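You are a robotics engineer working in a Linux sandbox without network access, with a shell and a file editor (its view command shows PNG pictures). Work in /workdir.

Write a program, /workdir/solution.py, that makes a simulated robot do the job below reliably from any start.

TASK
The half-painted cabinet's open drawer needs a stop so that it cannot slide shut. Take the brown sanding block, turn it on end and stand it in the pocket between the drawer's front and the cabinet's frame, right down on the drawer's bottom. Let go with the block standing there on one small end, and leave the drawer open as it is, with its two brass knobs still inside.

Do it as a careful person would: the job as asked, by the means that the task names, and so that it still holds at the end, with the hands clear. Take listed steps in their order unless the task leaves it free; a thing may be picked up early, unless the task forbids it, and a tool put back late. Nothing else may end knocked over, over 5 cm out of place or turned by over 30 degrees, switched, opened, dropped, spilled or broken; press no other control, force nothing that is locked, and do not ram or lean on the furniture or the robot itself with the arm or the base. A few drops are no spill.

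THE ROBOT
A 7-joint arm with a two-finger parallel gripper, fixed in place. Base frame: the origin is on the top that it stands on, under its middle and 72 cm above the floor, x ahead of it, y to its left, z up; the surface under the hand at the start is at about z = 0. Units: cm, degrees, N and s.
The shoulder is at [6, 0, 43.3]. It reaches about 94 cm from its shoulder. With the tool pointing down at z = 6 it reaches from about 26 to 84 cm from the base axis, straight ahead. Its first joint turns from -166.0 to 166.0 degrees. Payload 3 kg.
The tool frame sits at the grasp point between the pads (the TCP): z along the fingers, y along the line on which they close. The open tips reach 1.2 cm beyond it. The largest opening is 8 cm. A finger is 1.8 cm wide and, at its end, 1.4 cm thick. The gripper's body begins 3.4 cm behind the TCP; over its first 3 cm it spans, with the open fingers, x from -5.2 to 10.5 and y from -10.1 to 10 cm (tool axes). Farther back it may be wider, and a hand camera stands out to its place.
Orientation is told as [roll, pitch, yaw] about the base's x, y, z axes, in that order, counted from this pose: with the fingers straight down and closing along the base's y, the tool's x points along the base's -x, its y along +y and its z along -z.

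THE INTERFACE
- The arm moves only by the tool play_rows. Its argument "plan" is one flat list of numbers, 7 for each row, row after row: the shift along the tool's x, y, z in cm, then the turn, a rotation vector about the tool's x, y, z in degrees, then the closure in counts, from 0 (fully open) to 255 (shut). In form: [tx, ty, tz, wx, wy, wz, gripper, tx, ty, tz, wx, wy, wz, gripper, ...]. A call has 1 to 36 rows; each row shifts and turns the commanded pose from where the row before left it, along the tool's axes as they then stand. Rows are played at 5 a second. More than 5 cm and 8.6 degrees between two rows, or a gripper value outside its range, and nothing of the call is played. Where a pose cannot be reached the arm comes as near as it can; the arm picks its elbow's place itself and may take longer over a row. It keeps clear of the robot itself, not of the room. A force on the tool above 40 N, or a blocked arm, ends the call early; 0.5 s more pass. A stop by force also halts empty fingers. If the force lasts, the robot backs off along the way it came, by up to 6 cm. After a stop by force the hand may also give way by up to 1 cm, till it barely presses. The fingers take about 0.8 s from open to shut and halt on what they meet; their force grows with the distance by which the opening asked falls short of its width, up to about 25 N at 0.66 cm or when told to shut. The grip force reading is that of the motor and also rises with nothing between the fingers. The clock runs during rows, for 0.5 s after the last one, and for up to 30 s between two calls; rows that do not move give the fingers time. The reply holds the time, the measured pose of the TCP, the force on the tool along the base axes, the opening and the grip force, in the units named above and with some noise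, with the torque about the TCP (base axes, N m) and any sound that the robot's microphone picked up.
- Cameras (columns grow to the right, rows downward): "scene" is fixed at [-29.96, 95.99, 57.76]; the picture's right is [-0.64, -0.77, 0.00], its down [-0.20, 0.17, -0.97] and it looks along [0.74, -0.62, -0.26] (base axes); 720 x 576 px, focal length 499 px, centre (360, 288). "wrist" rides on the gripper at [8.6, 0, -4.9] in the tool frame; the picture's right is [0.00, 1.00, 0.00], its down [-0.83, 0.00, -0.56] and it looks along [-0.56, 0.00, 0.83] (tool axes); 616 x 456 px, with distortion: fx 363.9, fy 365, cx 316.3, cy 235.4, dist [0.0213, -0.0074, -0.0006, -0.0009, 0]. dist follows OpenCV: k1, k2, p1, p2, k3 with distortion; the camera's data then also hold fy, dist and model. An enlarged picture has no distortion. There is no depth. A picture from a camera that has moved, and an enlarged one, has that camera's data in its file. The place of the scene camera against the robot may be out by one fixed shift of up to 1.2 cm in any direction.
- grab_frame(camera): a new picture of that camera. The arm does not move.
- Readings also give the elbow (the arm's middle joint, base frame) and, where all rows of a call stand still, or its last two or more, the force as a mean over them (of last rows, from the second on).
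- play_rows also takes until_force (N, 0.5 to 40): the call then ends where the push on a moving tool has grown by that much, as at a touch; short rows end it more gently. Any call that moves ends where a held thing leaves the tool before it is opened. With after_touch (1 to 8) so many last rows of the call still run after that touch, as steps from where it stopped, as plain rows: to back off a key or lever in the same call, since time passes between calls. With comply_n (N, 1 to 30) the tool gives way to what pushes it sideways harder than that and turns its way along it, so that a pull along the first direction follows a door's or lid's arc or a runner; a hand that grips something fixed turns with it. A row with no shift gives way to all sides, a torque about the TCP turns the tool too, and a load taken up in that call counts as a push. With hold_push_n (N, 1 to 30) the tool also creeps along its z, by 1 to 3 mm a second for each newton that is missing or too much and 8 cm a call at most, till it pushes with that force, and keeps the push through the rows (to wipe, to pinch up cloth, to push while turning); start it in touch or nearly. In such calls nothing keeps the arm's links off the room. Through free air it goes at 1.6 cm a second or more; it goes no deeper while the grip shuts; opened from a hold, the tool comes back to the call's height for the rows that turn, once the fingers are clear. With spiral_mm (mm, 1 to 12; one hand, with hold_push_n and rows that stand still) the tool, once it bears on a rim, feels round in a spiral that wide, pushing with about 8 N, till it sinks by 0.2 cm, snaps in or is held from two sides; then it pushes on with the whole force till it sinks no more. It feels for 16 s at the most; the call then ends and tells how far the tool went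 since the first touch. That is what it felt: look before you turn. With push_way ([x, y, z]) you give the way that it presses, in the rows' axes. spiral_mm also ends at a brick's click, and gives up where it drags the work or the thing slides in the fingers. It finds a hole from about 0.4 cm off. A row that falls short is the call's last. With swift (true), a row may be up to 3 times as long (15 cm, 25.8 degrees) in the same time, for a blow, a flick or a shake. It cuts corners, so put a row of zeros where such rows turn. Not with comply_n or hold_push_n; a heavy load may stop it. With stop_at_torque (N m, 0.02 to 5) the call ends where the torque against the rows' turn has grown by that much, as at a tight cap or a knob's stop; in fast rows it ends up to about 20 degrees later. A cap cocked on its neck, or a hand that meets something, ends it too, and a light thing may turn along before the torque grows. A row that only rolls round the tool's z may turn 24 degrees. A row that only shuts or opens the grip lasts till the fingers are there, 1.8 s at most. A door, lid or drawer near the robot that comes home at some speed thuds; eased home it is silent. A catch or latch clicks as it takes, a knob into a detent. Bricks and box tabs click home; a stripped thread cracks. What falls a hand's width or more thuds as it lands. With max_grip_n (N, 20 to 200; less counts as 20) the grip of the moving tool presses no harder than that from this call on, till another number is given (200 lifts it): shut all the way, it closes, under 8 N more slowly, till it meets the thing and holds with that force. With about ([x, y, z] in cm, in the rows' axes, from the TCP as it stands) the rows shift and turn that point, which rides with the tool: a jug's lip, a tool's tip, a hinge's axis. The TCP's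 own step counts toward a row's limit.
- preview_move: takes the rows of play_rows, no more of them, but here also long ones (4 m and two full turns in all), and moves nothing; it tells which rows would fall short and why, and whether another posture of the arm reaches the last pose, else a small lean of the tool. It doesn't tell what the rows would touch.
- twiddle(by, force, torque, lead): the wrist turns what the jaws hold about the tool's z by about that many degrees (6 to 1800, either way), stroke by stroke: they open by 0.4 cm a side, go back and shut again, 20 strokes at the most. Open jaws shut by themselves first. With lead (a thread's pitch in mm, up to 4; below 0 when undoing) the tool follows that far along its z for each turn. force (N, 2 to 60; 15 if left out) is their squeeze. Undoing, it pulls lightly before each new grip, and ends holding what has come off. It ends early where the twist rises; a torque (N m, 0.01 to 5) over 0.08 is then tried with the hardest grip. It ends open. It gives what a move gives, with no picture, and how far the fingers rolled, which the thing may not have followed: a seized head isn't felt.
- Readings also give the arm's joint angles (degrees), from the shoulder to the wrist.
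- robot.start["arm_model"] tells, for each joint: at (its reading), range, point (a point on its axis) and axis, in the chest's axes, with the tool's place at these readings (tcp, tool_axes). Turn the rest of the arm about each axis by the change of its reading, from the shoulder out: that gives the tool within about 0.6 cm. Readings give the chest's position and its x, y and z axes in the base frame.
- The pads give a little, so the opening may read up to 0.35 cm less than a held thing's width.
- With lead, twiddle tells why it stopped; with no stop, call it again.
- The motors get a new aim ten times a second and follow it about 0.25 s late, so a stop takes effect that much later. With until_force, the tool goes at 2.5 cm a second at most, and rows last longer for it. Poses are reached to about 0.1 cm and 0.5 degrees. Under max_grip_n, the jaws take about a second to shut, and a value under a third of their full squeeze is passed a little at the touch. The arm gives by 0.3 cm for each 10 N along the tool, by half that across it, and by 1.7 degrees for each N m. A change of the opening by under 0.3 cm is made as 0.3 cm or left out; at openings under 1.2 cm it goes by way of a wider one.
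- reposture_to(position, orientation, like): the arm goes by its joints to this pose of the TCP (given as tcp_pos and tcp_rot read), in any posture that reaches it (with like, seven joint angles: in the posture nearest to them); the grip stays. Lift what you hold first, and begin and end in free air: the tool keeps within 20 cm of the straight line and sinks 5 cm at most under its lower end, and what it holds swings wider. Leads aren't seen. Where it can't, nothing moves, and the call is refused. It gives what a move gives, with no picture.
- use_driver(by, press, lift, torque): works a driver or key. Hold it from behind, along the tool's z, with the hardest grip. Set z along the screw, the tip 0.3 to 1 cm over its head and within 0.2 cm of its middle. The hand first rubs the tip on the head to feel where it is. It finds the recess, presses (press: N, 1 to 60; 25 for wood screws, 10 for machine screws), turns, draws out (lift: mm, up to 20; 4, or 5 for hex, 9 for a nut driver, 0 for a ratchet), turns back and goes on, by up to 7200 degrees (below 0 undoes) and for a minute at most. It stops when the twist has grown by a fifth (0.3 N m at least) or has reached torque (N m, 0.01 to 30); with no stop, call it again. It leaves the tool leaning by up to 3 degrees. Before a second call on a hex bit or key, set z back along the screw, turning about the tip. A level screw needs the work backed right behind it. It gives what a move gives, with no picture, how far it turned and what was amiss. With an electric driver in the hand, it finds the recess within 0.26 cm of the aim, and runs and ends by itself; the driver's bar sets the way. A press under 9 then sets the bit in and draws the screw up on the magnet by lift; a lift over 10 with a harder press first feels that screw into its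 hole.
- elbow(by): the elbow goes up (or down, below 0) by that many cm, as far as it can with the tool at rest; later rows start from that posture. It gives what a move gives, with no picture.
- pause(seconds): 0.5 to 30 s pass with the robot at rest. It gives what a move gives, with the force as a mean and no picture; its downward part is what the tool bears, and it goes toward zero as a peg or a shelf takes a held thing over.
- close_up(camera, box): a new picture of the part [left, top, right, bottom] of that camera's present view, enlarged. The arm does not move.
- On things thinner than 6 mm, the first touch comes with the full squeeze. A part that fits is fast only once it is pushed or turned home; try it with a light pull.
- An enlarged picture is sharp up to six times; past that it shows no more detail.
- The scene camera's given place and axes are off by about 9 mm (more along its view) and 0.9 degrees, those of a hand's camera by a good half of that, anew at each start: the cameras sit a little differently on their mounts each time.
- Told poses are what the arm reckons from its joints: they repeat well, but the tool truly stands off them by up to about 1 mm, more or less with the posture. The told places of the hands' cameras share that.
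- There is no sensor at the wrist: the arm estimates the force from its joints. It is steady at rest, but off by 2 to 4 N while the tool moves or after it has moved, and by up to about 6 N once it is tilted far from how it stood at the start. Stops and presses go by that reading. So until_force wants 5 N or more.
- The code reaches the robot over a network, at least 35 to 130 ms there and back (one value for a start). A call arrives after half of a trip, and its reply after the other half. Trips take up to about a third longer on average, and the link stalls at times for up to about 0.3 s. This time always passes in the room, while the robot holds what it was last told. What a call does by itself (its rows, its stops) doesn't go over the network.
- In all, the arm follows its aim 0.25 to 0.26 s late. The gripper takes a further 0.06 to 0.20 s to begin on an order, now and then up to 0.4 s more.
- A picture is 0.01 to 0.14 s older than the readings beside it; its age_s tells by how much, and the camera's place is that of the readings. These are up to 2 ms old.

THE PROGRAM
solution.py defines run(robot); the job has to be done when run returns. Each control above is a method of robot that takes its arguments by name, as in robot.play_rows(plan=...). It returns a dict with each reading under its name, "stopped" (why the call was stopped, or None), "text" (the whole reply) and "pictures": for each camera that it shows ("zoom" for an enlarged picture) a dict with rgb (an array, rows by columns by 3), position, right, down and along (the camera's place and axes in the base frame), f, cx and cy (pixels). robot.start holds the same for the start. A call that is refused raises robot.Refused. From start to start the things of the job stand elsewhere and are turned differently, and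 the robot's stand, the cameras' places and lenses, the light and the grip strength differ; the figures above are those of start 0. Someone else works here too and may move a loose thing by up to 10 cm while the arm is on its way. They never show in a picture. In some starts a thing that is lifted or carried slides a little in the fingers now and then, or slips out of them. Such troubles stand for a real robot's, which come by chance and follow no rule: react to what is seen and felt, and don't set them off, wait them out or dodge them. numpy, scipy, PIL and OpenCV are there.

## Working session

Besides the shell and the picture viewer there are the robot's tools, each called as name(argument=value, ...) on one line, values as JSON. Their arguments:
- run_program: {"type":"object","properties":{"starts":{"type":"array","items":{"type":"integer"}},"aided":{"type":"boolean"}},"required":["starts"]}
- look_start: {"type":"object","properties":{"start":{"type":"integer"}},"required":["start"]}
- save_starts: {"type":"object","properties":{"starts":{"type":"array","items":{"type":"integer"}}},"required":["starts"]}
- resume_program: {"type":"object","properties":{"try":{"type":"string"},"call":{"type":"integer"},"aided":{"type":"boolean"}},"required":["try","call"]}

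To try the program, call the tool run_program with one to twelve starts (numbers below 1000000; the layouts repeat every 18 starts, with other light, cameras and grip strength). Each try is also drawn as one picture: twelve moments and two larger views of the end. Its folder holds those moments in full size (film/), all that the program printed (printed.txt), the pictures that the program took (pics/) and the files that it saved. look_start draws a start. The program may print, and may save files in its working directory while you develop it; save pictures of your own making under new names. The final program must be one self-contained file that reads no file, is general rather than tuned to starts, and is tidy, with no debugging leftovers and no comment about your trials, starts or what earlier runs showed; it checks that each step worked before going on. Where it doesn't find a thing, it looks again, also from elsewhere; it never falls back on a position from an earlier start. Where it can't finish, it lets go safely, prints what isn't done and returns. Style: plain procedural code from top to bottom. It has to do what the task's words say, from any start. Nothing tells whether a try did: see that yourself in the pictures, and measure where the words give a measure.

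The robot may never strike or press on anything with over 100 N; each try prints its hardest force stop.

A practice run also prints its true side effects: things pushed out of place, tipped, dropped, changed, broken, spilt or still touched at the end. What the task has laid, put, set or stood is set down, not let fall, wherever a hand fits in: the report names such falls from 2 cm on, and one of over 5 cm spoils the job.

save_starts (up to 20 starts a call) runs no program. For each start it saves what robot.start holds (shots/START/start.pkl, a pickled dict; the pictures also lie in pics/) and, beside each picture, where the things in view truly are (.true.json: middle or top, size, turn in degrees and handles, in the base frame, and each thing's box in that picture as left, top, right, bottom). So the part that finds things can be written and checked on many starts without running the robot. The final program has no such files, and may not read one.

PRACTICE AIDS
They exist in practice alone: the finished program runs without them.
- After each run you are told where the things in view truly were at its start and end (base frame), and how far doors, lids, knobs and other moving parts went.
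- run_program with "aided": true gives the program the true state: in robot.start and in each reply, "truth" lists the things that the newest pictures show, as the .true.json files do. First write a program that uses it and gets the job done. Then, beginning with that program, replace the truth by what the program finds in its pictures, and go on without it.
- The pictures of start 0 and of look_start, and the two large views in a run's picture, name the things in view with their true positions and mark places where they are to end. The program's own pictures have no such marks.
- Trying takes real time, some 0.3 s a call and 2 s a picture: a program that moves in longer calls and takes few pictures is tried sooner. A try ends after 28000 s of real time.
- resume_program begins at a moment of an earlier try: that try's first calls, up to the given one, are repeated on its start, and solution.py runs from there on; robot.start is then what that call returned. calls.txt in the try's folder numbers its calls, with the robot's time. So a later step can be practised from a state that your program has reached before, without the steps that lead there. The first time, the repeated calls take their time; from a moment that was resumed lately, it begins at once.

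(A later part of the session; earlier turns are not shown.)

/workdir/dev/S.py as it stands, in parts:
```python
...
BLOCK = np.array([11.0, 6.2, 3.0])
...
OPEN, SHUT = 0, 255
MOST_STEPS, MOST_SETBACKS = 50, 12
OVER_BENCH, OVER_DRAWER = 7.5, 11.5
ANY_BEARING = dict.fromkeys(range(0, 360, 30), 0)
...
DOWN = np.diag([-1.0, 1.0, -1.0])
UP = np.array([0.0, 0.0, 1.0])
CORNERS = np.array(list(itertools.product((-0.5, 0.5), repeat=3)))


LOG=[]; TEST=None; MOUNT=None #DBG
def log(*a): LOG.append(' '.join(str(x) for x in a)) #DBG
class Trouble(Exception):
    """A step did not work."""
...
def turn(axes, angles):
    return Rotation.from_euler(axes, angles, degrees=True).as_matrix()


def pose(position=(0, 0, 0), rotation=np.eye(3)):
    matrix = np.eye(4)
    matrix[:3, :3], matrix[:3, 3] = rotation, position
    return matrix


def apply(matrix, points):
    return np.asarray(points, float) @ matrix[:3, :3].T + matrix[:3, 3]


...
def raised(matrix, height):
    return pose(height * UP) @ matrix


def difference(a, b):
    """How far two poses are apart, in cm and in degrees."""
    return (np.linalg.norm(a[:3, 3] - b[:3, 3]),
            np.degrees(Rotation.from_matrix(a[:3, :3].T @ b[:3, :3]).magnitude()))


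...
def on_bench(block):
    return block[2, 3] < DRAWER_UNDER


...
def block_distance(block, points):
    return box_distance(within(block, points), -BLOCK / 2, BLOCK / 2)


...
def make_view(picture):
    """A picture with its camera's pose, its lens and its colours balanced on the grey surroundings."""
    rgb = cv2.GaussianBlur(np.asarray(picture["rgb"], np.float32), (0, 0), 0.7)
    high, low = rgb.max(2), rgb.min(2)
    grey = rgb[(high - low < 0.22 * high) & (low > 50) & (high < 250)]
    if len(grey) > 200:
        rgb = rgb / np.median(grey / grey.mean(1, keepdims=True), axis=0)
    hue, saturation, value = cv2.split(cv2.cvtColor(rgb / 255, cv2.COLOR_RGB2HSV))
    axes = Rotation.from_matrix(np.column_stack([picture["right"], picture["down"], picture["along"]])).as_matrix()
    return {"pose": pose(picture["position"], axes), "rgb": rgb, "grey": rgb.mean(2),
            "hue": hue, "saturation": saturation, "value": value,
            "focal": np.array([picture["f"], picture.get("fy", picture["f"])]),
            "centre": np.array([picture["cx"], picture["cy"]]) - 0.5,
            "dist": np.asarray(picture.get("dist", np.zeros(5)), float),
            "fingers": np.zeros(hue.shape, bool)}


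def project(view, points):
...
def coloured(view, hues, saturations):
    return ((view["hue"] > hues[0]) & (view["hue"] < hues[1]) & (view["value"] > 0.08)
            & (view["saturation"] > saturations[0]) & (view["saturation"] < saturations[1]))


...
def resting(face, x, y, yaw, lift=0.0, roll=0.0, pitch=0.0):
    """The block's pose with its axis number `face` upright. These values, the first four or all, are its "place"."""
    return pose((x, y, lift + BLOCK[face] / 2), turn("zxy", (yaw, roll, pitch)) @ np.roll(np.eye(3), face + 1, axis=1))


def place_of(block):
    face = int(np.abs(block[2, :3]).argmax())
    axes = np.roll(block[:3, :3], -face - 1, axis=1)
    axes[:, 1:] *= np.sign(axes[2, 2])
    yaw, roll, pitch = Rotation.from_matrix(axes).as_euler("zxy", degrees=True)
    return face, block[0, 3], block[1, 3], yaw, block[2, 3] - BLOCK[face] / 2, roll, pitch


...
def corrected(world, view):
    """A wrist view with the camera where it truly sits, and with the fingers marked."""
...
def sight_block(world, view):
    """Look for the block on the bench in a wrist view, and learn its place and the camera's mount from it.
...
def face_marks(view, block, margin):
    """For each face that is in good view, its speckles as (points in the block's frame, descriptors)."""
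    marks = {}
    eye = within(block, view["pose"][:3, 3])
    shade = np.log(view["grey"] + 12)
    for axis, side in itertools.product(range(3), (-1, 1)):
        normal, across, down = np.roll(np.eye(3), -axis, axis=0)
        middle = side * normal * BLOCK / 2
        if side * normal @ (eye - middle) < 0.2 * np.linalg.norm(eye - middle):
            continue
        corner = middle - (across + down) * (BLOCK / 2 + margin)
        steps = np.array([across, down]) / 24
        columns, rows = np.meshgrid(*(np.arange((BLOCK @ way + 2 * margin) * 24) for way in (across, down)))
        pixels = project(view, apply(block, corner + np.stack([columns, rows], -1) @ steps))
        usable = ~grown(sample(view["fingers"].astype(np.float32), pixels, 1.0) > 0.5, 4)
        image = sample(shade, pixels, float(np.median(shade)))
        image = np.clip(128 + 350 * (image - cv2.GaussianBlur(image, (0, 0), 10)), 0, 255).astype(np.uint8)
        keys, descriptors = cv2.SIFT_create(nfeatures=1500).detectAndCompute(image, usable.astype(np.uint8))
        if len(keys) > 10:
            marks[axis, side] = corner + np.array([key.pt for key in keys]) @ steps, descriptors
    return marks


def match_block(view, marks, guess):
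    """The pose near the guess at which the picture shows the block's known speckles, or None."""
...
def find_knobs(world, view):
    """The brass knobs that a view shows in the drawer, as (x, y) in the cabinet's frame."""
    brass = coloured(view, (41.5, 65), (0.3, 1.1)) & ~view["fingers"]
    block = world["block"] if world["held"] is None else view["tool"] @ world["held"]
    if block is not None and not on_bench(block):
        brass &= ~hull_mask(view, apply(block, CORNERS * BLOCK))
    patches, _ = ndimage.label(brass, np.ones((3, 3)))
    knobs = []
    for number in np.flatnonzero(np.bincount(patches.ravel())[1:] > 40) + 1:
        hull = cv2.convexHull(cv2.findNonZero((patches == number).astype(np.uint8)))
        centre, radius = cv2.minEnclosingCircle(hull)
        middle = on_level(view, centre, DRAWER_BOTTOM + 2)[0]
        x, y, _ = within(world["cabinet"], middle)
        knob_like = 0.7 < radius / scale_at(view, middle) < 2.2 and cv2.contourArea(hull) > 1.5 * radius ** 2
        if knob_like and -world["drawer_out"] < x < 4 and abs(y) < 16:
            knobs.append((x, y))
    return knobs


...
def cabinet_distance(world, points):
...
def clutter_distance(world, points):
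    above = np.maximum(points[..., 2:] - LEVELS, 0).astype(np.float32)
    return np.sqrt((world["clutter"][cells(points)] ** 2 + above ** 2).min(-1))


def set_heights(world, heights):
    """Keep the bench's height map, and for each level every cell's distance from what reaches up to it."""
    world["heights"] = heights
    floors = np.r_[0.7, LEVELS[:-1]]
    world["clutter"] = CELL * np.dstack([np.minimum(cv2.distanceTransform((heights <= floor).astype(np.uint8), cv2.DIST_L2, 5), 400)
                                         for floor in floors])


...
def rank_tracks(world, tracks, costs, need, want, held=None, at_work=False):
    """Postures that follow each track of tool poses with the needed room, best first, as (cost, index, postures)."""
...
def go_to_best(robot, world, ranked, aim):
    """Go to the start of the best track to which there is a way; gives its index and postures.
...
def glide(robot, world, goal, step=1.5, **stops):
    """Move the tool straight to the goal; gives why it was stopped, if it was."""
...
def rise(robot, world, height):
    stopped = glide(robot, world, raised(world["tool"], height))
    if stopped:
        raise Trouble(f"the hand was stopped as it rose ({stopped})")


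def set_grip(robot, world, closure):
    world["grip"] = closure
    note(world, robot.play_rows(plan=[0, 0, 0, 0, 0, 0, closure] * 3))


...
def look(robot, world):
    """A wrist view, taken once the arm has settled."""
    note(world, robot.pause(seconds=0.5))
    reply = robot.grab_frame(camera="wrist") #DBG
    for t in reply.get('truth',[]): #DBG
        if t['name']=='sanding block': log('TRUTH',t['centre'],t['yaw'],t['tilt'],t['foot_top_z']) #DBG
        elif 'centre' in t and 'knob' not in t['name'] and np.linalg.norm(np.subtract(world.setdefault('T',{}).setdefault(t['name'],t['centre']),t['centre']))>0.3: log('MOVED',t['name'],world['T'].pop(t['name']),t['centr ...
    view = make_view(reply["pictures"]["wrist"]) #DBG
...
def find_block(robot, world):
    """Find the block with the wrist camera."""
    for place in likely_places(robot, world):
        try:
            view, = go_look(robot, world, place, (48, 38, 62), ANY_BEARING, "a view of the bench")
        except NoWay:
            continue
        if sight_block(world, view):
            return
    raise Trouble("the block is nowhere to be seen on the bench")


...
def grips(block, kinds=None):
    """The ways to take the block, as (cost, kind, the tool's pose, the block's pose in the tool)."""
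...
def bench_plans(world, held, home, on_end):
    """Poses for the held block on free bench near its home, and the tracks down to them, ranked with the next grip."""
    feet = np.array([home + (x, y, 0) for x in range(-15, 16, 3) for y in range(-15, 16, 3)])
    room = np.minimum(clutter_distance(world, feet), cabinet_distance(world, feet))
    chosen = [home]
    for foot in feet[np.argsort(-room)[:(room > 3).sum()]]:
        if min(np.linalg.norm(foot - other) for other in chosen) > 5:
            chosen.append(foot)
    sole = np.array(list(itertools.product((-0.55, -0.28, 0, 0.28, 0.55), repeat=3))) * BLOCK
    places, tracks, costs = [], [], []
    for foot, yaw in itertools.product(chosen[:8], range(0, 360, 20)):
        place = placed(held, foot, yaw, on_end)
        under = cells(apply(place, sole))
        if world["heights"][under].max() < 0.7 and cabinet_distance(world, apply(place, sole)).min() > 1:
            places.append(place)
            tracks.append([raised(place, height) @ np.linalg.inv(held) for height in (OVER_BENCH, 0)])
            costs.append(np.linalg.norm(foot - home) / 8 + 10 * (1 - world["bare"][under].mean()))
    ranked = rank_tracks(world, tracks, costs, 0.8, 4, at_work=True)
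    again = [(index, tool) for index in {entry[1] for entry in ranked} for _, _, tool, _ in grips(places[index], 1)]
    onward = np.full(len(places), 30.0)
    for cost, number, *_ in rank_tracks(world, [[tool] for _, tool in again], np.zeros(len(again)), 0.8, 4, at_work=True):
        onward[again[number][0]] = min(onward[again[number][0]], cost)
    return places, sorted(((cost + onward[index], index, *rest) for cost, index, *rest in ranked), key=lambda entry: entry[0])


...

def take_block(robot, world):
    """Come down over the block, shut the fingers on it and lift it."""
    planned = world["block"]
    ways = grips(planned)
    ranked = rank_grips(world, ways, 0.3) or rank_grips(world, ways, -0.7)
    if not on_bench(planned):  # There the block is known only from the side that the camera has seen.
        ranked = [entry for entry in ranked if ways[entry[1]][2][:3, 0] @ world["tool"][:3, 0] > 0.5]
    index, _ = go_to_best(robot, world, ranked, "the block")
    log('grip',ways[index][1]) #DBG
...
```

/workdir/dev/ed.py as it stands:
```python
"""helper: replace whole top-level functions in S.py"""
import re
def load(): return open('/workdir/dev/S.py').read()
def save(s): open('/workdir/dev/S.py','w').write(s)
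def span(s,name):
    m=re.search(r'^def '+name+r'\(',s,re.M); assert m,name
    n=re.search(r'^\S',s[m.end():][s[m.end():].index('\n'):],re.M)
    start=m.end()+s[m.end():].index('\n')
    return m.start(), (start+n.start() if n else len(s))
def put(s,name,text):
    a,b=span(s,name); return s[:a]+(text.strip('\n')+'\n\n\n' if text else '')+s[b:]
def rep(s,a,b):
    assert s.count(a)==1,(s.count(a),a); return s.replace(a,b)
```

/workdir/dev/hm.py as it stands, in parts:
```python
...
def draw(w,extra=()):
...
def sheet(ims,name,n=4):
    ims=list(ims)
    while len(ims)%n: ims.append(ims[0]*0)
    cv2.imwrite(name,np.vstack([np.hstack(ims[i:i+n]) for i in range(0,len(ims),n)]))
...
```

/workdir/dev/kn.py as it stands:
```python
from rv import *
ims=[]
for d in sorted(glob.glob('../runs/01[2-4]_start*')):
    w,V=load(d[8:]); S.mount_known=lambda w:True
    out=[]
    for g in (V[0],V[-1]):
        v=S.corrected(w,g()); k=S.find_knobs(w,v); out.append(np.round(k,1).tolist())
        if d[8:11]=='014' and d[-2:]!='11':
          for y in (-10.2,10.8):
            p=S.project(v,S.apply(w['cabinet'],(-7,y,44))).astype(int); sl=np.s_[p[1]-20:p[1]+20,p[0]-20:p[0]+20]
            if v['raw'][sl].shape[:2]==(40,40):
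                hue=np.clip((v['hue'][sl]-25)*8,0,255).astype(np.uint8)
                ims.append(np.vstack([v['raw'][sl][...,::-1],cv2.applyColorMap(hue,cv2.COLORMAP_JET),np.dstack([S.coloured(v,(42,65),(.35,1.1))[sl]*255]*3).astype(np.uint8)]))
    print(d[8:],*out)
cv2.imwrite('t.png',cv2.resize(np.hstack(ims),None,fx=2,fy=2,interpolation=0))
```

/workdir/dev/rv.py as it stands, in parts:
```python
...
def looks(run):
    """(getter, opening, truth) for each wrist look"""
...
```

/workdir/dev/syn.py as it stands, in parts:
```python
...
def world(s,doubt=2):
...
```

```bash
cd /workdir/dev; python - <<'E'
from ed import *
s=load()
s=rep(s,'''    brass = coloured(view, (41.5, 65), (0.3, 1.1)) & ~view["fingers"]
''','''    brass = coloured(view, (41.5, 65), (0.3, 1.1)) & ~view["fingers"] & ~view["glare"]
''')
s=rep(s,'''"value": value,
''','''"value": value, "glare": high > 248,
''')
save(s)
E
python kn.py | awk '{print $1, gsub(/\], \[/,""), $0}' | cut -c1-18 | tr '\n' ';'; cp S.py ../solution.py; cat >> ../solution.py <<'E'
MOST_SETBACKS=3
_rg=rank_grips
def rank_grips(world,ways,need):
    r=_rg(world,ways,need)
    if place_of(world['block'])[0]==0:
        d=world.setdefault('side',(world['tool']@world['camera'])[:3,3]-world['block'][:3,3])
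        r=[e for e in r if ways[e[1]][2][:2,0]@d[:2]<0 and ways[e[1]][1][2]==0]
    return r
E
```

```text
012_start1 2 012_s;012_start2 2 012_s;012_start3 2 012_s;012_start4 1 012_s;012_start5 1 012_s;012_start6 2 012_s;012_start7 2 012_s;012_start8 2 012_s;012_start9 2 012_s;013_start10 2 013_;013_start4 2 013_s;013_start5 2 013_s;014_start11 1 014_;014_start12 2 014_;014_start13 2 014_;014_start14 2 014_;014_start15 2 014_;014_start17 2 014_;
```

run_program(starts=[8,17], aided=true)

```text
start 8: the program ran to its end; ended at 167 s after 114 calls; force stops 0; side effects: none; picture: runs/018_start8/film.png
truly, at the start (base frame, cm): sanding block middle [68.8, 7.6, 1.5], turned 10.0 degrees; brass drop pull middle [43.2, -7.7, 44.4], turned to 0.0 degrees (shut 0.0, open 150.0); cabinet drawer middle [50.1, -14.4, 45.1], slid to 13.0 (shut 0.0, open 13.0); wet paint brush middle [47.6, -29.6, 53.7], turned 46.0 degrees
truly, at the end (base frame, cm): sanding block middle [80.7, 4.4, 5.5], turned 53.0 degrees; wide paint brush middle [87.8, 22.7, 0.8], turned -127.0 degrees; narrow paint brush middle [83.0, 27.6, 0.5], turned -139.0 degrees; mirror door middle [55.2, -19.6, 25.1], turned to 0.0 degrees (shut 0.0, open 120.0); teal paint jar middle [50.2, 2.1, 4.4], turned -155.0 degrees; mirrored cabinet middle [61.3, -25.7, 34.1], turned -135.0 degrees; brush water tub middle [70.7, 35.4, 5.0], turned -135.0 degrees; teal paint jar lid middle [49.5, 17.7, 0.7], turned -135.0 degrees; cabinet drawer middle [50.1, -14.4, 45.1], slid to 13.0 (shut 0.0, open 13.0); brass drop pull middle [43.2, -7.7, 44.4], turned to 0.0 degrees (shut 0.0, open 150.0)
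truly, parts that move: brass drop pull turns from 0 (shut) to 150 (open) degrees: 0 at the start, 0 to 0 on the way, 0 at the end; cabinet drawer slides from 0 (shut) to 130 (open) mm: 130 at the start, 130 to 130 on the way, 130 at the end; mirror door turns from 0 (shut) to 120 (open) degrees: 0 at the start, 0 to 0 on the way, 0 at the end; desk fan vanes turns from 0 (shut) to 180 (open) degrees: 0 at the start, 0 to 0 on the way, 0 at the end; desk fan speed dial turns from 0 (shut) to 120 (open) degrees: 0 at the start, 0 to 0 on the way, 0 at the end
Setback: the block does not sit in the fingers as it should.
Setback: the block does not sit in the fingers as it should.
Setback: the block does not sit in the fingers as it should.
Not done: the block has not been stood in the drawer's pocket; the block does not sit in the fingers as it should.

start 17: the program ran to its end; ended at 149 s after 102 calls; force stops 0; side effects: none; picture: runs/018_start17/film.png
truly, at the start (base frame, cm): sanding block middle [37.0, 57.1, 1.5], turned -152.0 degrees; drawer top [46.5, 25.2, 42.4], turned -90.0 degrees; wet paint brush middle [54.6, 12.7, 53.7], turned 91.0 degrees; brass drop pull middle [36.0, 25.1, 44.4], turned to 0.0 degrees (shut 0.0, open 150.0); cabinet drawer middle [45.7, 25.2, 45.1], slid to 13.0 (shut 0.0, open 13.0); spare brass knob middle [45.0, 15.0, 43.7], turned -90.0 degrees; spare brass knob middle [45.0, 36.0, 43.7], turned -90.0 degrees
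truly, at the end (base frame, cm): sanding block middle [25.5, 60.2, 5.5], turned -129.0 degrees; brush water tub middle [25.0, 75.0, 5.0], turned -90.0 degrees; teal paint jar lid middle [22.5, 47.5, 0.7], turned -90.0 degrees; narrow paint brush middle [39.2, 78.2, 0.5], turned -94.0 degrees; teal paint jar middle [34.0, 37.0, 4.4], turned -110.0 degrees; wide paint brush middle [46.1, 78.2, 0.8], turned -82.0 degrees; black rag middle [22.0, 19.3, 1.4], its own corners [[24.5, 19.9, 0.1], [25.1, 25.4, 0.1], [14.3, 22.6, 0.2], [22.4, 9.5, 0.1]], 42% lying open
truly, parts that move: brass drop pull turns from 0 (shut) to 150 (open) degrees: 0 at the start, 0 to 0 on the way, 0 at the end; cabinet drawer slides from 0 (shut) to 130 (open) mm: 130 at the start, 130 to 130 on the way, 130 at the end; mirror door turns from 0 (shut) to 120 (open) degrees: 0 at the start, 0 to 0 on the way, 0 at the end
Setback: the block does not sit in the fingers as it should.
Setback: the block does not sit in the fingers as it should.
Setback: the block does not sit in the fingers as it should.
Not done: the block has not been stood in the drawer's pocket; the block does not sit in the fingers as it should.
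```

```bash
cd /workdir/dev; cp S.py ../solution.py; python - <<'E'
import cv2,glob,numpy as np
ims=[]
for r in ['018_start8','018_start17']:
    f=sorted(glob.glob(f'/workdir/runs/{r}/pics/*wrist.png'))
    print([x[-13:-10] for x in f[-9:]])
    a,b=cv2.imread(f[-3]),cv2.imread(f[-2])
    g=np.log(b.mean(2).astype(np.float32)+12); g=cv2.GaussianBlur(g,(0,0),1)-cv2.GaussianBlur(g,(0,0),8)
    ims.append(np.hstack([a,b,np.dstack([np.clip(128+2500*g,0,255).astype(np.uint8)]*3)]))
cv2.imwrite('/workdir/dev/t.png',cv2.resize(np.vstack(ims),None,fx=.85,fy=.85,interpolation=cv2.INTER_AREA))
E
```

```text
['091', '096', '099', '104', '115', '118', '122', '126', '137']
['084', '088', '091', '096', '103', '108', '111', '116', '123']
```

View /workdir/dev/t.png

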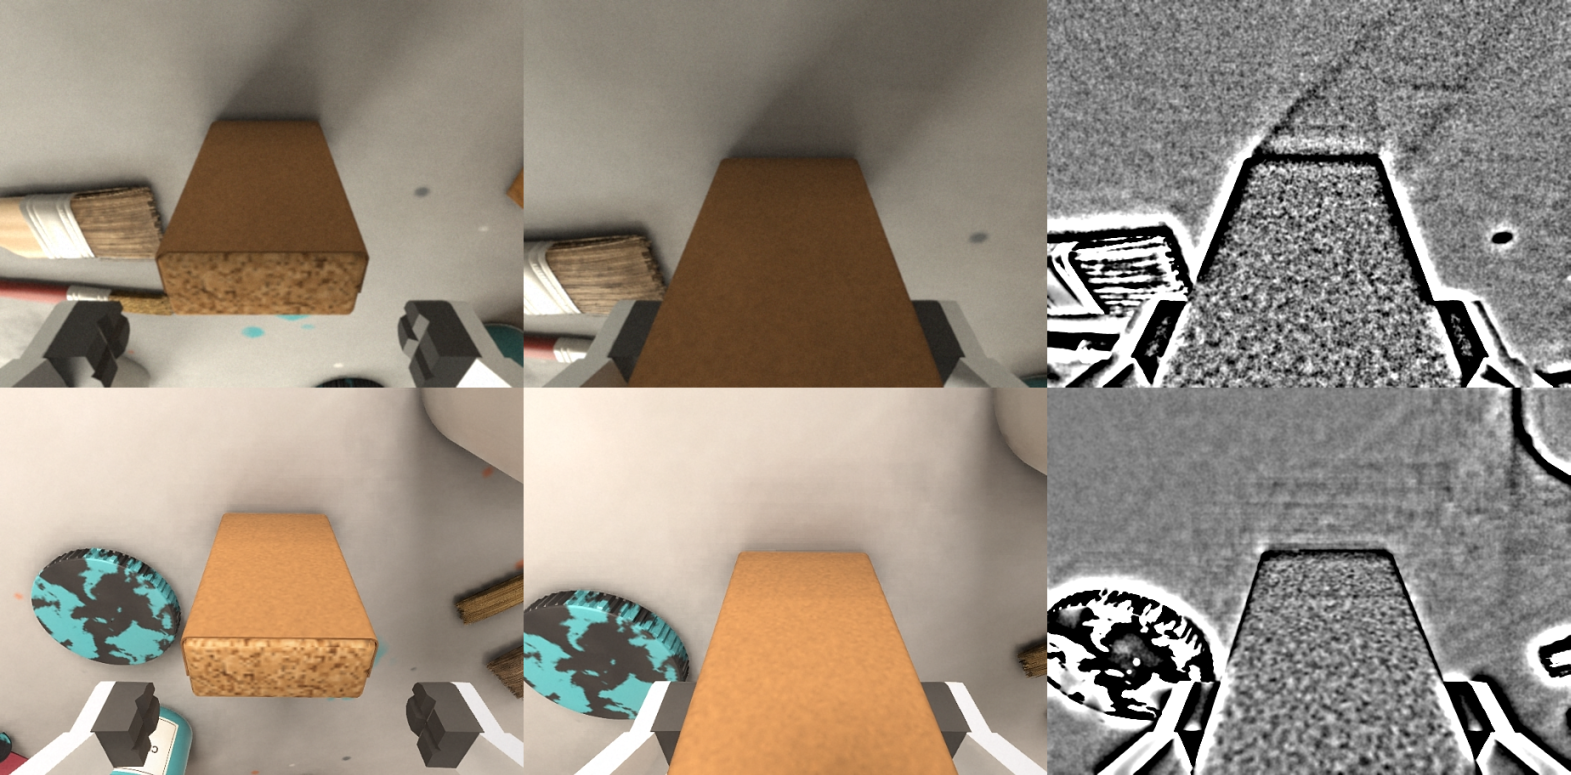

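```bash
cd /workdir/dev; python - <<'E'
from ed import *
s=load()
s=rep(s,'''        image = np.clip(128 + 350 * (image - cv2.GaussianBlur(image, (0, 0), 10)), 0, 255).astype(np.uint8)
        keys, descriptors = cv2.SIFT_create(nfeatures=1500).detectAndCompute(image, usable.astype(np.uint8))
''','''        image -= cv2.GaussianBlur(image, (0, 0), 8)
        on_face = usable & (block_distance(np.eye(4), points) < 0.01)
        if on_face.sum() < 500:
            continue
        image = np.clip(128 + 30 * image / (np.median(np.abs(image[on_face])) + 1e-3), 0, 255).astype(np.uint8)
        keys, descriptors = cv2.SIFT_create().detectAndCompute(image, usable.astype(np.uint8))
''')
s=rep(s,'''        pixels = project(view, apply(block, corner + np.stack([columns, rows], -1) @ steps))
''','''        points = corner + np.stack([columns, rows], -1) @ steps
        pixels = project(view, apply(block, points))
''')
save(s)
E
cat > sand.py <<'E'
from rv import *
import time,sys
rng=np.random.default_rng(0)
for run in ['018_start8','018_start17']:
    w,L=looks(run); w['mount_fixed']=True
    lines=open(f'../runs/{run}/log.txt').read().split('\n')
    adj=[[float(x) for x in re.findall(r'-?\d+\.?\d*',l)] for l in lines if l[:6]=='adjust'][-1]; w['mount']=np.array(adj[5:11])
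    G=[i for i,(g,op,t) in enumerate(L) if op<7 and L[i-1][1]>7.5][-3:]
    prev=None
    for i in G:
        a=S.corrected(w,L[i-1][0](opening=8)); w['block']=None; w['spots']=[]; S.sight_block(w,a); b=w['block']
        v=S.corrected(w,L[i][0](opening=6.2)); S.LOG.clear(); t0=time.time()
        m=S.face_marks(a,b,-0.3); r=S.match_block(v,m,b); print(run,i,{k:len(x[0]) for k,x in m.items()},S.LOG,round(time.time()-t0,2)); S.LOG.clear()
        if prev is not None: S.match_block(v,prev[0],prev[1]); print('   grip-grip',S.LOG)
        prev=S.face_marks(v,b,-0.3),b
E
python sand.py
```

```text
018_start8 15 {(0, 1): 246, (2, -1): 924} [] 0.12
018_start8 19 {(0, 1): 238, (2, -1): 922} [] 0.1
   grip-grip []
018_start8 23 {(0, 1): 257, (2, -1): 911} [] 0.14
   grip-grip []
018_start17 15 {(0, 1): 272, (2, 1): 1148} ['match 149 [-0.15  0.07  0.02  0.28 -0.    0.13] 0.4'] 0.13
018_start17 19 {(0, 1): 277, (2, 1): 1157} ['match 169 [-0.15  0.1  -0.03  0.51  0.08 -0.02] 0.42'] 0.14
   grip-grip ['match 352 [ 0.01  0.06 -0.05  0.13  0.08 -0.04] 0.35']
018_start17 23 {(0, 1): 266, (2, 1): 1145} ['match 140 [-0.15  0.15  0.    0.71  0.07  0.01] 0.41'] 0.12
   grip-grip ['match 255 [-0.    0.11  0.    0.22 -0.06  0.08] 0.36']
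```

```bash
cd /workdir/dev; cat > kin3.py <<'E'
import pickle,os,sys,numpy as np,cv2,S,hm
rng=np.random.default_rng(int(sys.argv[1])); ims=[]; tot=bad=tight=0; BAD=[]
for k in range(18):
    if not os.path.exists(f'V/{k}.pkl'): continue
    w=pickle.load(open(f'V/{k}.pkl','rb')); S.set_heights(w,w['heights']); b0=w['block']; extra=[]; n=0
    sole=np.array([(x,y,0) for x in np.linspace(-5.5,5.5,8) for y in np.linspace(-3.1,3.1,5)])
    while n<25:
        b=S.resting(1+int(rng.random()<0.7),*(b0[:2,3]+rng.normal(0,11,2)),rng.uniform(0,180))
        P=S.apply(b,sole)*(1,1,0)
        if S.clutter_distance(w,P).min()<0.5 or S.cabinet_distance(w,P).min()<0.3: continue
        n+=1; w['block']=b; ways=S.grips(b)
        r=S.rank_tracks(w,[[S.raised(t,h) for h in (7.5,3,0)] for _,_,t,_ in ways],np.zeros(len(ways)),-0.7,2.5,at_work=True)
        tot+=1
        if not r: bad+=1; extra.append(b); BAD.append((k,b)); print(k,S.place_of(b)[0],round(np.linalg.norm(b[:2,3])),end='; ')
    w['block']=b0; ims.append(hm.draw(w,extra))
print(tot,bad); hm.sheet([cv2.resize(i,None,fx=.75,fy=.75,interpolation=cv2.INTER_AREA) for i in ims],'hm.png'); pickle.dump(BAD,open('bad.pkl','wb'))
E
python kin3.py 1
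```

```text
0 2 72; 0 2 82; 0 2 77; 0 1 56; 0 2 75; 0 2 82; 1 1 77; 1 1 60; 2 2 100; 2 2 86; 2 1 97; 2 2 85; 2 2 96; 3 1 49; 3 1 50; 3 1 62; 3 2 79; 3 2 72; 3 1 86; 3 2 74; 4 2 52; 4 1 83; 5 2 68; 5 1 60; 5 1 63; 6 1 61; 6 2 95; 6 1 94; 7 2 88; 7 1 99; 7 2 71; 7 1 91; 7 2 90; 7 1 78; 7 2 82; 8 2 85; 8 1 70; 10 2 60; 10 2 71; 10 2 76; 11 2 81; 11 2 83; 11 1 94; 11 1 44; 12 2 66; 12 1 84; 12 1 95; 13 1 61; 14 1 83; 14 1 72; 14 1 79; 14 2 84; 14 1 64; 15 2 85; 15 1 73; 17 2 59; 400 56
```

View /workdir/dev/hm.png

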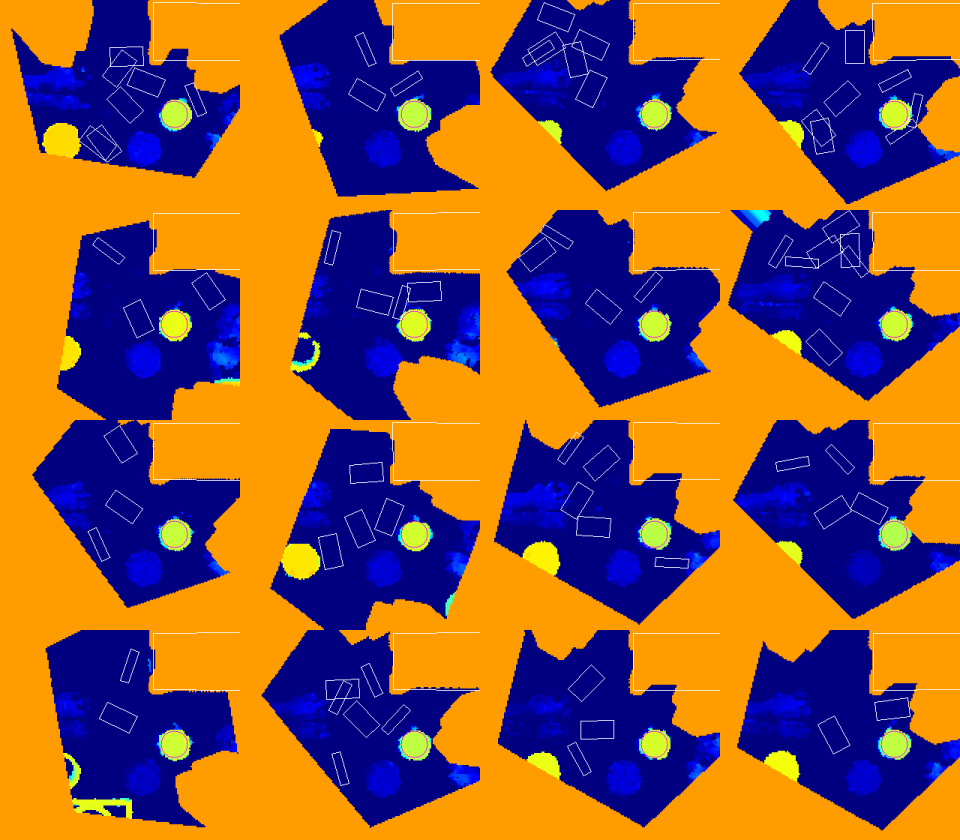

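```bash
cd /workdir/dev; cat > e8.py <<'E'
from ed import *
s=load()
s=rep(s,'''def take_block(robot, world):''','''def drag_plans(world):
    """Tracks on which the shut fingertips press on the lying block and draw it toward open bench, and their ranking."""
    block = world["block"]
    face = place_of(block)[0]
    top = block[:3, 3] + block[:3, face] * np.sign(block[2, face]) * BLOCK[face] / 2
    sole = apply(block, BLOCK_GRID) * (1, 1, 0) + 3 * UP

    def room(shift):
        return min(clutter_distance(world, sole + shift).min(), cabinet_distance(world, sole + shift).min())

    shifts = [turn("z", way) @ (DRAG, 0, 0) for way in range(0, 360, 20)]
    shifts = [shift for shift in shifts if min(room(shift / 2), room(shift)) > min(room(0) - 0.3, 1.5)]
    shifts.sort(key=lambda shift: np.linalg.norm(top + shift - 0.9 * world["found_at"]))
    tracks, costs = [], []
    for (rank, shift), way, slant, roll in itertools.product(enumerate(shifts[:2]), range(0, 360, 30), (10, 28, 42),
                                                             (0, 45, 135, 180, 225, 315)):
        rotation = turn("z", way) @ turn("y", -slant) @ DOWN @ turn("z", roll)
        tool = pose(top - 0.8 * rotation[:, 2] + 0.5 * UP, rotation)
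        tracks.append([raised(tool, OVER_BENCH), tool, pose(shift) @ tool, raised(pose(shift) @ tool, OVER_BENCH)])
        costs.append(2 * rank + slant / 10)
    return tracks, rank_tracks(world, tracks, costs, 0, 2.5, at_work=True)


def take_block(robot, world):''')
s=rep(s,'''    sole = np.array(list(itertools.product((-0.55, -0.28, 0, 0.28, 0.55), repeat=3))) * BLOCK
''','')
s=s.replace('apply(place, sole)','apply(place, 1.1 * BLOCK_GRID)')
s=rep(s,'''repeat=3)))
''','''repeat=3)))
BLOCK_GRID = np.array(list(itertools.product(np.linspace(-0.5, 0.5, 5), repeat=3))) * BLOCK
''')
s=rep(s,'OVER_BENCH, OVER_DRAWER = 7.5, 11.5','OVER_BENCH, OVER_DRAWER, DRAG = 7.5, 11.5, 7.0')
save(s)
E
cp S.py prev018.py; python e8.py; cat > kin4.py <<'E'
import pickle,numpy as np,S,time
ok=0;B=pickle.load(open('bad.pkl','rb'))
w0=pickle.load(open('../runs/017_start0/world.pkl','rb'))
for k,b in B+[(None,w0['block'])]:
    w=pickle.load(open(f'V/{k}.pkl','rb')) if k is not None else w0
    S.set_heights(w,w['heights']); w['found_at']=w['block'][:3,3] if k is not None else np.array([37.3,63.5,1.5]); w['block']=b; t=time.time()
    tr,r=S.drag_plans(w); ok+=bool(r); print(k,S.place_of(b)[0],round(np.linalg.norm(b[:2,3])),len(tr),len(r),round(time.time()-t,1),end='; ')
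print(ok,len(B))
E
python kin4.py
```

```text
0 2 72 432 115 0.9; 0 2 82 432 6 0.7; 0 2 77 432 27 0.9; 0 1 56 216 0 0.4; 0 2 75 432 67 0.7; 0 2 82 432 101 0.6; 1 1 77 432 123 0.5; 1 1 60 432 19 0.6; 2 2 100 432 0 0.4; 2 2 86 432 210 0.6; 2 1 97 432 0 0.4; 2 2 85 432 97 0.5; 2 2 96 432 0 0.4; 3 1 49 432 0 0.7; 3 1 50 432 0 0.6; 3 1 62 432 3 0.5; 3 2 79 432 2 0.5; 3 2 72 432 160 0.8; 3 1 86 432 151 0.5; 3 2 74 432 142 0.6; 4 2 52 432 0 0.5; 4 1 83 432 60 0.5; 5 2 68 432 0 0.5; 5 1 60 432 65 0.5; 5 1 63 432 174 0.7; 6 1 61 432 5 0.5; 6 2 95 432 0 0.4; 6 1 94 432 0 0.4; 7 2 88 432 49 0.5; 7 1 99 432 0 0.4; 7 2 71 432 141 0.7; 7 1 91 432 83 0.4; 7 2 90 432 0 0.4; 7 1 78 432 29 0.5; 7 2 82 432 8 0.5; 8 2 85 432 12 0.5; 8 1 70 432 174 0.8; 10 2 60 432 227 0.6; 10 2 71 432 168 0.7; 10 2 76 432 59 0.5; 11 2 81 432 339 0.6; 11 2 83 432 32 0.5; 11 1 94 432 0 0.4; 11 1 44 432 190 0.7; 12 2 66 432 187 0.6; 12 1 84 432 33 0.5; 12 1 95 432 0 0.4; 13 1 61 432 383 0.6; 14 1 83 432 283 0.6; 14 1 72 432 185 0.7; 14 1 79 432 21 0.5; 14 2 84 432 124 0.5; 14 1 64 432 148 0.6; 15 2 85 432 91 0.5; 15 1 73 432 382 0.7; 17 2 59 432 0 0.5; None 2 91 432 0 0.4; 41 56
```

```bash
cd /workdir/dev; cat > e9.py <<'E'
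from ed import *
s=load()
s=put(s,'drag_plans','''
def drag_plans(world):
    """Tracks on which the shut fingertips press on the block and draw it toward open bench, and their ranking."""
    block = world["block"]
    face = place_of(block)[0]
    top = block[:3, 3] + block[:3, face] * np.sign(block[2, face]) * BLOCK[face] / 2
    sole = apply(block, BLOCK_GRID) * (1, 1, 0) + 3 * UP

    def room(shift):
        return min(clutter_distance(world, sole + shift).min(), cabinet_distance(world, sole + shift).min())

    shifts = [turn("z", way) @ (DRAG, 0, 0) for way in range(0, 360, 20)]
    shifts = [shift for shift in shifts if min(room(shift / 2), room(shift)) > min(room(0) - 0.3, 1.5)]
    shifts.sort(key=lambda shift: np.linalg.norm(top + shift - 0.95 * world["first_seen"]))
    tracks, costs = [], []
    for (rank, shift), along, way, slant, roll in itertools.product(
            enumerate(shifts[:2]), (0, -4, 4) if face else (0,), range(0, 360, 30), (10, 30, 48), (0, 35, -35, 180, 145, 215)):
        rotation = turn("z", way) @ turn("y", -slant) @ DOWN @ turn("z", roll)
        tool = pose(top + along * block[:3, 0] - 0.8 * rotation[:, 2] + 0.7 * UP, rotation)
        tracks.append([raised(tool, OVER_BENCH), tool, pose(shift) @ tool, raised(pose(shift) @ tool, OVER_BENCH)])
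        costs.append(2 * rank + slant / 10 + abs(along) / 2 - along * block[:3, 0] @ shift / 20)
    return tracks, rank_tracks(world, tracks, costs, 0, 2.5, at_work=True)


def drag_block(robot, world):
    """Draw the block out of a place where the hand cannot get round it."""
    planned = world["block"]
    tracks, ranked = drag_plans(world)
    index, _ = go_to_best(robot, world, ranked, "the block")
    _, press, end, _ = tracks[index]
    log('grip drag,',(end-press)[:3,3].round(1)) #DBG
    if not sight_block(world, look(robot, world)) or np.greater(difference(planned, world["block"]), (1, 12)).any():
        raise Trouble("the block is not where it was")
    set_grip(robot, world, SHUT)
    if not glide(robot, world, raised(press, -1.5), 0.25, until_force=6) or world["tool"][2, 3] > press[2, 3] + 1.5:
        raise Trouble("the fingertips did not come to rest on the block")
    world["spots"] = []
    world["mount_fixed"] = True
    stopped = glide(robot, world, end @ np.linalg.inv(press) @ world["tool"], 0.4,
                    hold_push_n=5, push_way=(-world["tool"][2, :3]).tolist())
    rise(robot, world, OVER_BENCH)
    set_grip(robot, world, OPEN)
    world["block"] = end @ np.linalg.inv(press) @ planned
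    if stopped or not sight_block(world, look(robot, world)) or difference(planned, world["block"])[0] < 1.5:
        raise Trouble("the block did not follow the fingertips")
''')
s=rep(s,'''def take_block(robot, world):
    """Come down over the block, shut the fingers on it and lift it."""
    planned = world["block"]
    ways = grips(planned)
    ranked = rank_grips(world, ways, 0.3) or rank_grips(world, ways, -0.7)
''','''def take_block(robot, world, ways, ranked):
    """Come down over the block, shut the fingers on it and lift it."""
    planned = world["block"]
''')
s=rep(s,'''        take_block(robot, world)
''','''        ways = grips(world["block"])
        ranked = rank_grips(world, ways, 0.3) or rank_grips(world, ways, -0.7)
        if not ranked and on_bench(world["block"]):
            drag_block(robot, world)
            return False
        take_block(robot, world, ways, ranked)
''')
s=rep(s,'''        if sight_block(world, view):
            return
''','''        if sight_block(world, view):
            world.setdefault("first_seen", world["block"][:3, 3])
            return
''')
save(s)
E
python e9.py; sed -i 's/found_at/first_seen/' kin4.py; python kin4.py | tr ';' '\n' | awk '$5==0 || NR>56' | tr '\n' ';'; cp S.py ../solution.py; echo 'MOUNT=[0.22,0.64,-0.17,-0.35,0.24,-0.31]; MOST_SETBACKS=4' >> ../solution.py; grep -n "105\.\|104\." ../runs/017_start0/calls.txt
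```

```text
 0 1 56 648 0 0.7; 2 2 100 1296 0 1.2; 2 1 97 1296 0 1.3; 2 2 96 1296 0 1.3; 3 1 50 1296 0 1.7; 4 2 52 1296 0 1.5; 5 2 68 1296 0 1.6; 6 2 95 1296 0 1.3; 7 1 99 1296 0 1.3; 7 2 90 1296 0 1.2; 11 1 94 1296 0 1.1; None 2 91 1296 18 2.0; 46 56;72:72 104.4 s reposture_to
73:73 105.5 s pause
74:74 105.5 s grab_frame
```

resume_program(try="017_start0", call=74, aided=true)

```text
start 0: the program ran to its end; ended at 208 s after 64 calls; force stops 0; side effects: none; picture: runs/019_start0/film.png
truly, at the start (base frame, cm): sanding block middle [37.3, 63.5, 1.5], turned -136.0 degrees; drawer top [46.5, 35.2, 42.4], turned -90.0 degrees; wet paint brush middle [54.6, 22.7, 53.7], turned 91.0 degrees; spare brass knob middle [45.0, 25.0, 43.7], turned -90.0 degrees; cabinet drawer middle [45.7, 35.2, 45.1], slid to 13.0 (shut 0.0, open 13.0); brass drop pull middle [36.0, 35.1, 44.4], turned to 0.0 degrees (shut 0.0, open 150.0); spare brass knob middle [45.0, 46.0, 43.7], turned -90.0 degrees
truly, at the end (base frame, cm): sanding block middle [48.6, 77.0, 2.7], turned 110.0 degrees; brass drop pull middle [36.0, 35.1, 44.4], turned to 0.0 degrees (shut 0.0, open 150.0); cabinet drawer middle [45.7, 35.2, 45.1], slid to 13.0 (shut 0.0, open 13.0); brush water tub middle [25.0, 85.0, 5.0], turned -90.0 degrees
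truly, parts that move: cabinet drawer slides from 0 (shut) to 130 (open) mm: 130 at the start, 130 to 130 on the way, 130 at the end; brass drop pull turns from 0 (shut) to 150 (open) degrees: 0 at the start, 0 to 0 on the way, 0 at the end; mirror door turns from 0 (shut) to 120 (open) degrees: 0 at the start, 0 to 0 on the way, 0 at the end; desk fan speed dial turns from 0 (shut) to 120 (open) degrees: 0 at the start, 0 to 0 on the way, 0 at the end; desk fan vanes turns from 0 (shut) to 180 (open) degrees: 0 at the start, 0 to 0 on the way, 0 at the end
Setback: there is no clear way to the block.
Setback: there is no clear way to the block.
Setback: there is no clear way to the block.
Setback: there is no clear way to the block.
Not done: the block has not been stood in the drawer's pocket; there is no clear way to the block.
```

```bash
cd /workdir/dev; grep "^go\|^onward" ../runs/019_start0/log.txt | head -20; cat > t1.py <<'E'
import pickle,numpy as np,S,hm,cv2
np.set_printoptions(suppress=True,precision=1,linewidth=200)
ims=[]
for r in ('017_start0','019_start0'):
    w=pickle.load(open(f'../runs/{r}/world.pkl','rb')); S.set_heights(w,w['heights']); ims.append(hm.draw(w))
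    for fs in (np.array([37.3,63.5,1.5]),w['block'][:3,3]):
        w['first_seen']=fs; tr,rk=S.drag_plans(w); print(r,len(rk),(tr[0][2]-tr[0][1])[:3,3],[(round(float(e[3]),1),round(float(e[4]),1),e[2][1]) for e in rk[:2]])
cv2.imwrite('hm.png',np.hstack(ims))
E
python t1.py
```

```text
go a view of the drawer 624 39 [6. 5.] 3
go a view of the bench 217 68 [6.  6.2] 3
go a view of the block 70 85 [6. 7.] 2
onward {}
onward {}
go a view of the block 68 85 [6. 7.] 2
onward {}
onward {}
go a view of the block 68 85 [6. 7.] 2
onward {}
onward {}
go a view of the block 68 112 [5.7 7. ] 3
onward {}
onward {}
017_start0 18 [-3.5 -6.1  0. ] [(2.5, 3.5, array([ 69.3,  89.9, -21.6,  40.2,  37.4,  23.7, -51.1])), (1.9, 3.7, array([ 65.4,  88.2, -12.5,  41.8,  23.4,  21.5, -46.3]))]
017_start0 18 [-3.5 -6.1  0. ] [(2.5, 3.5, array([ 69.3,  89.9, -21.6,  40.2,  37.4,  23.7, -51.1])), (1.9, 3.7, array([ 65.4,  88.2, -12.5,  41.8,  23.4,  21.5, -46.3]))]
019_start0 0 [-3.5 -6.1  0. ] []
019_start0 0 [-3.5 -6.1  0. ] []
```

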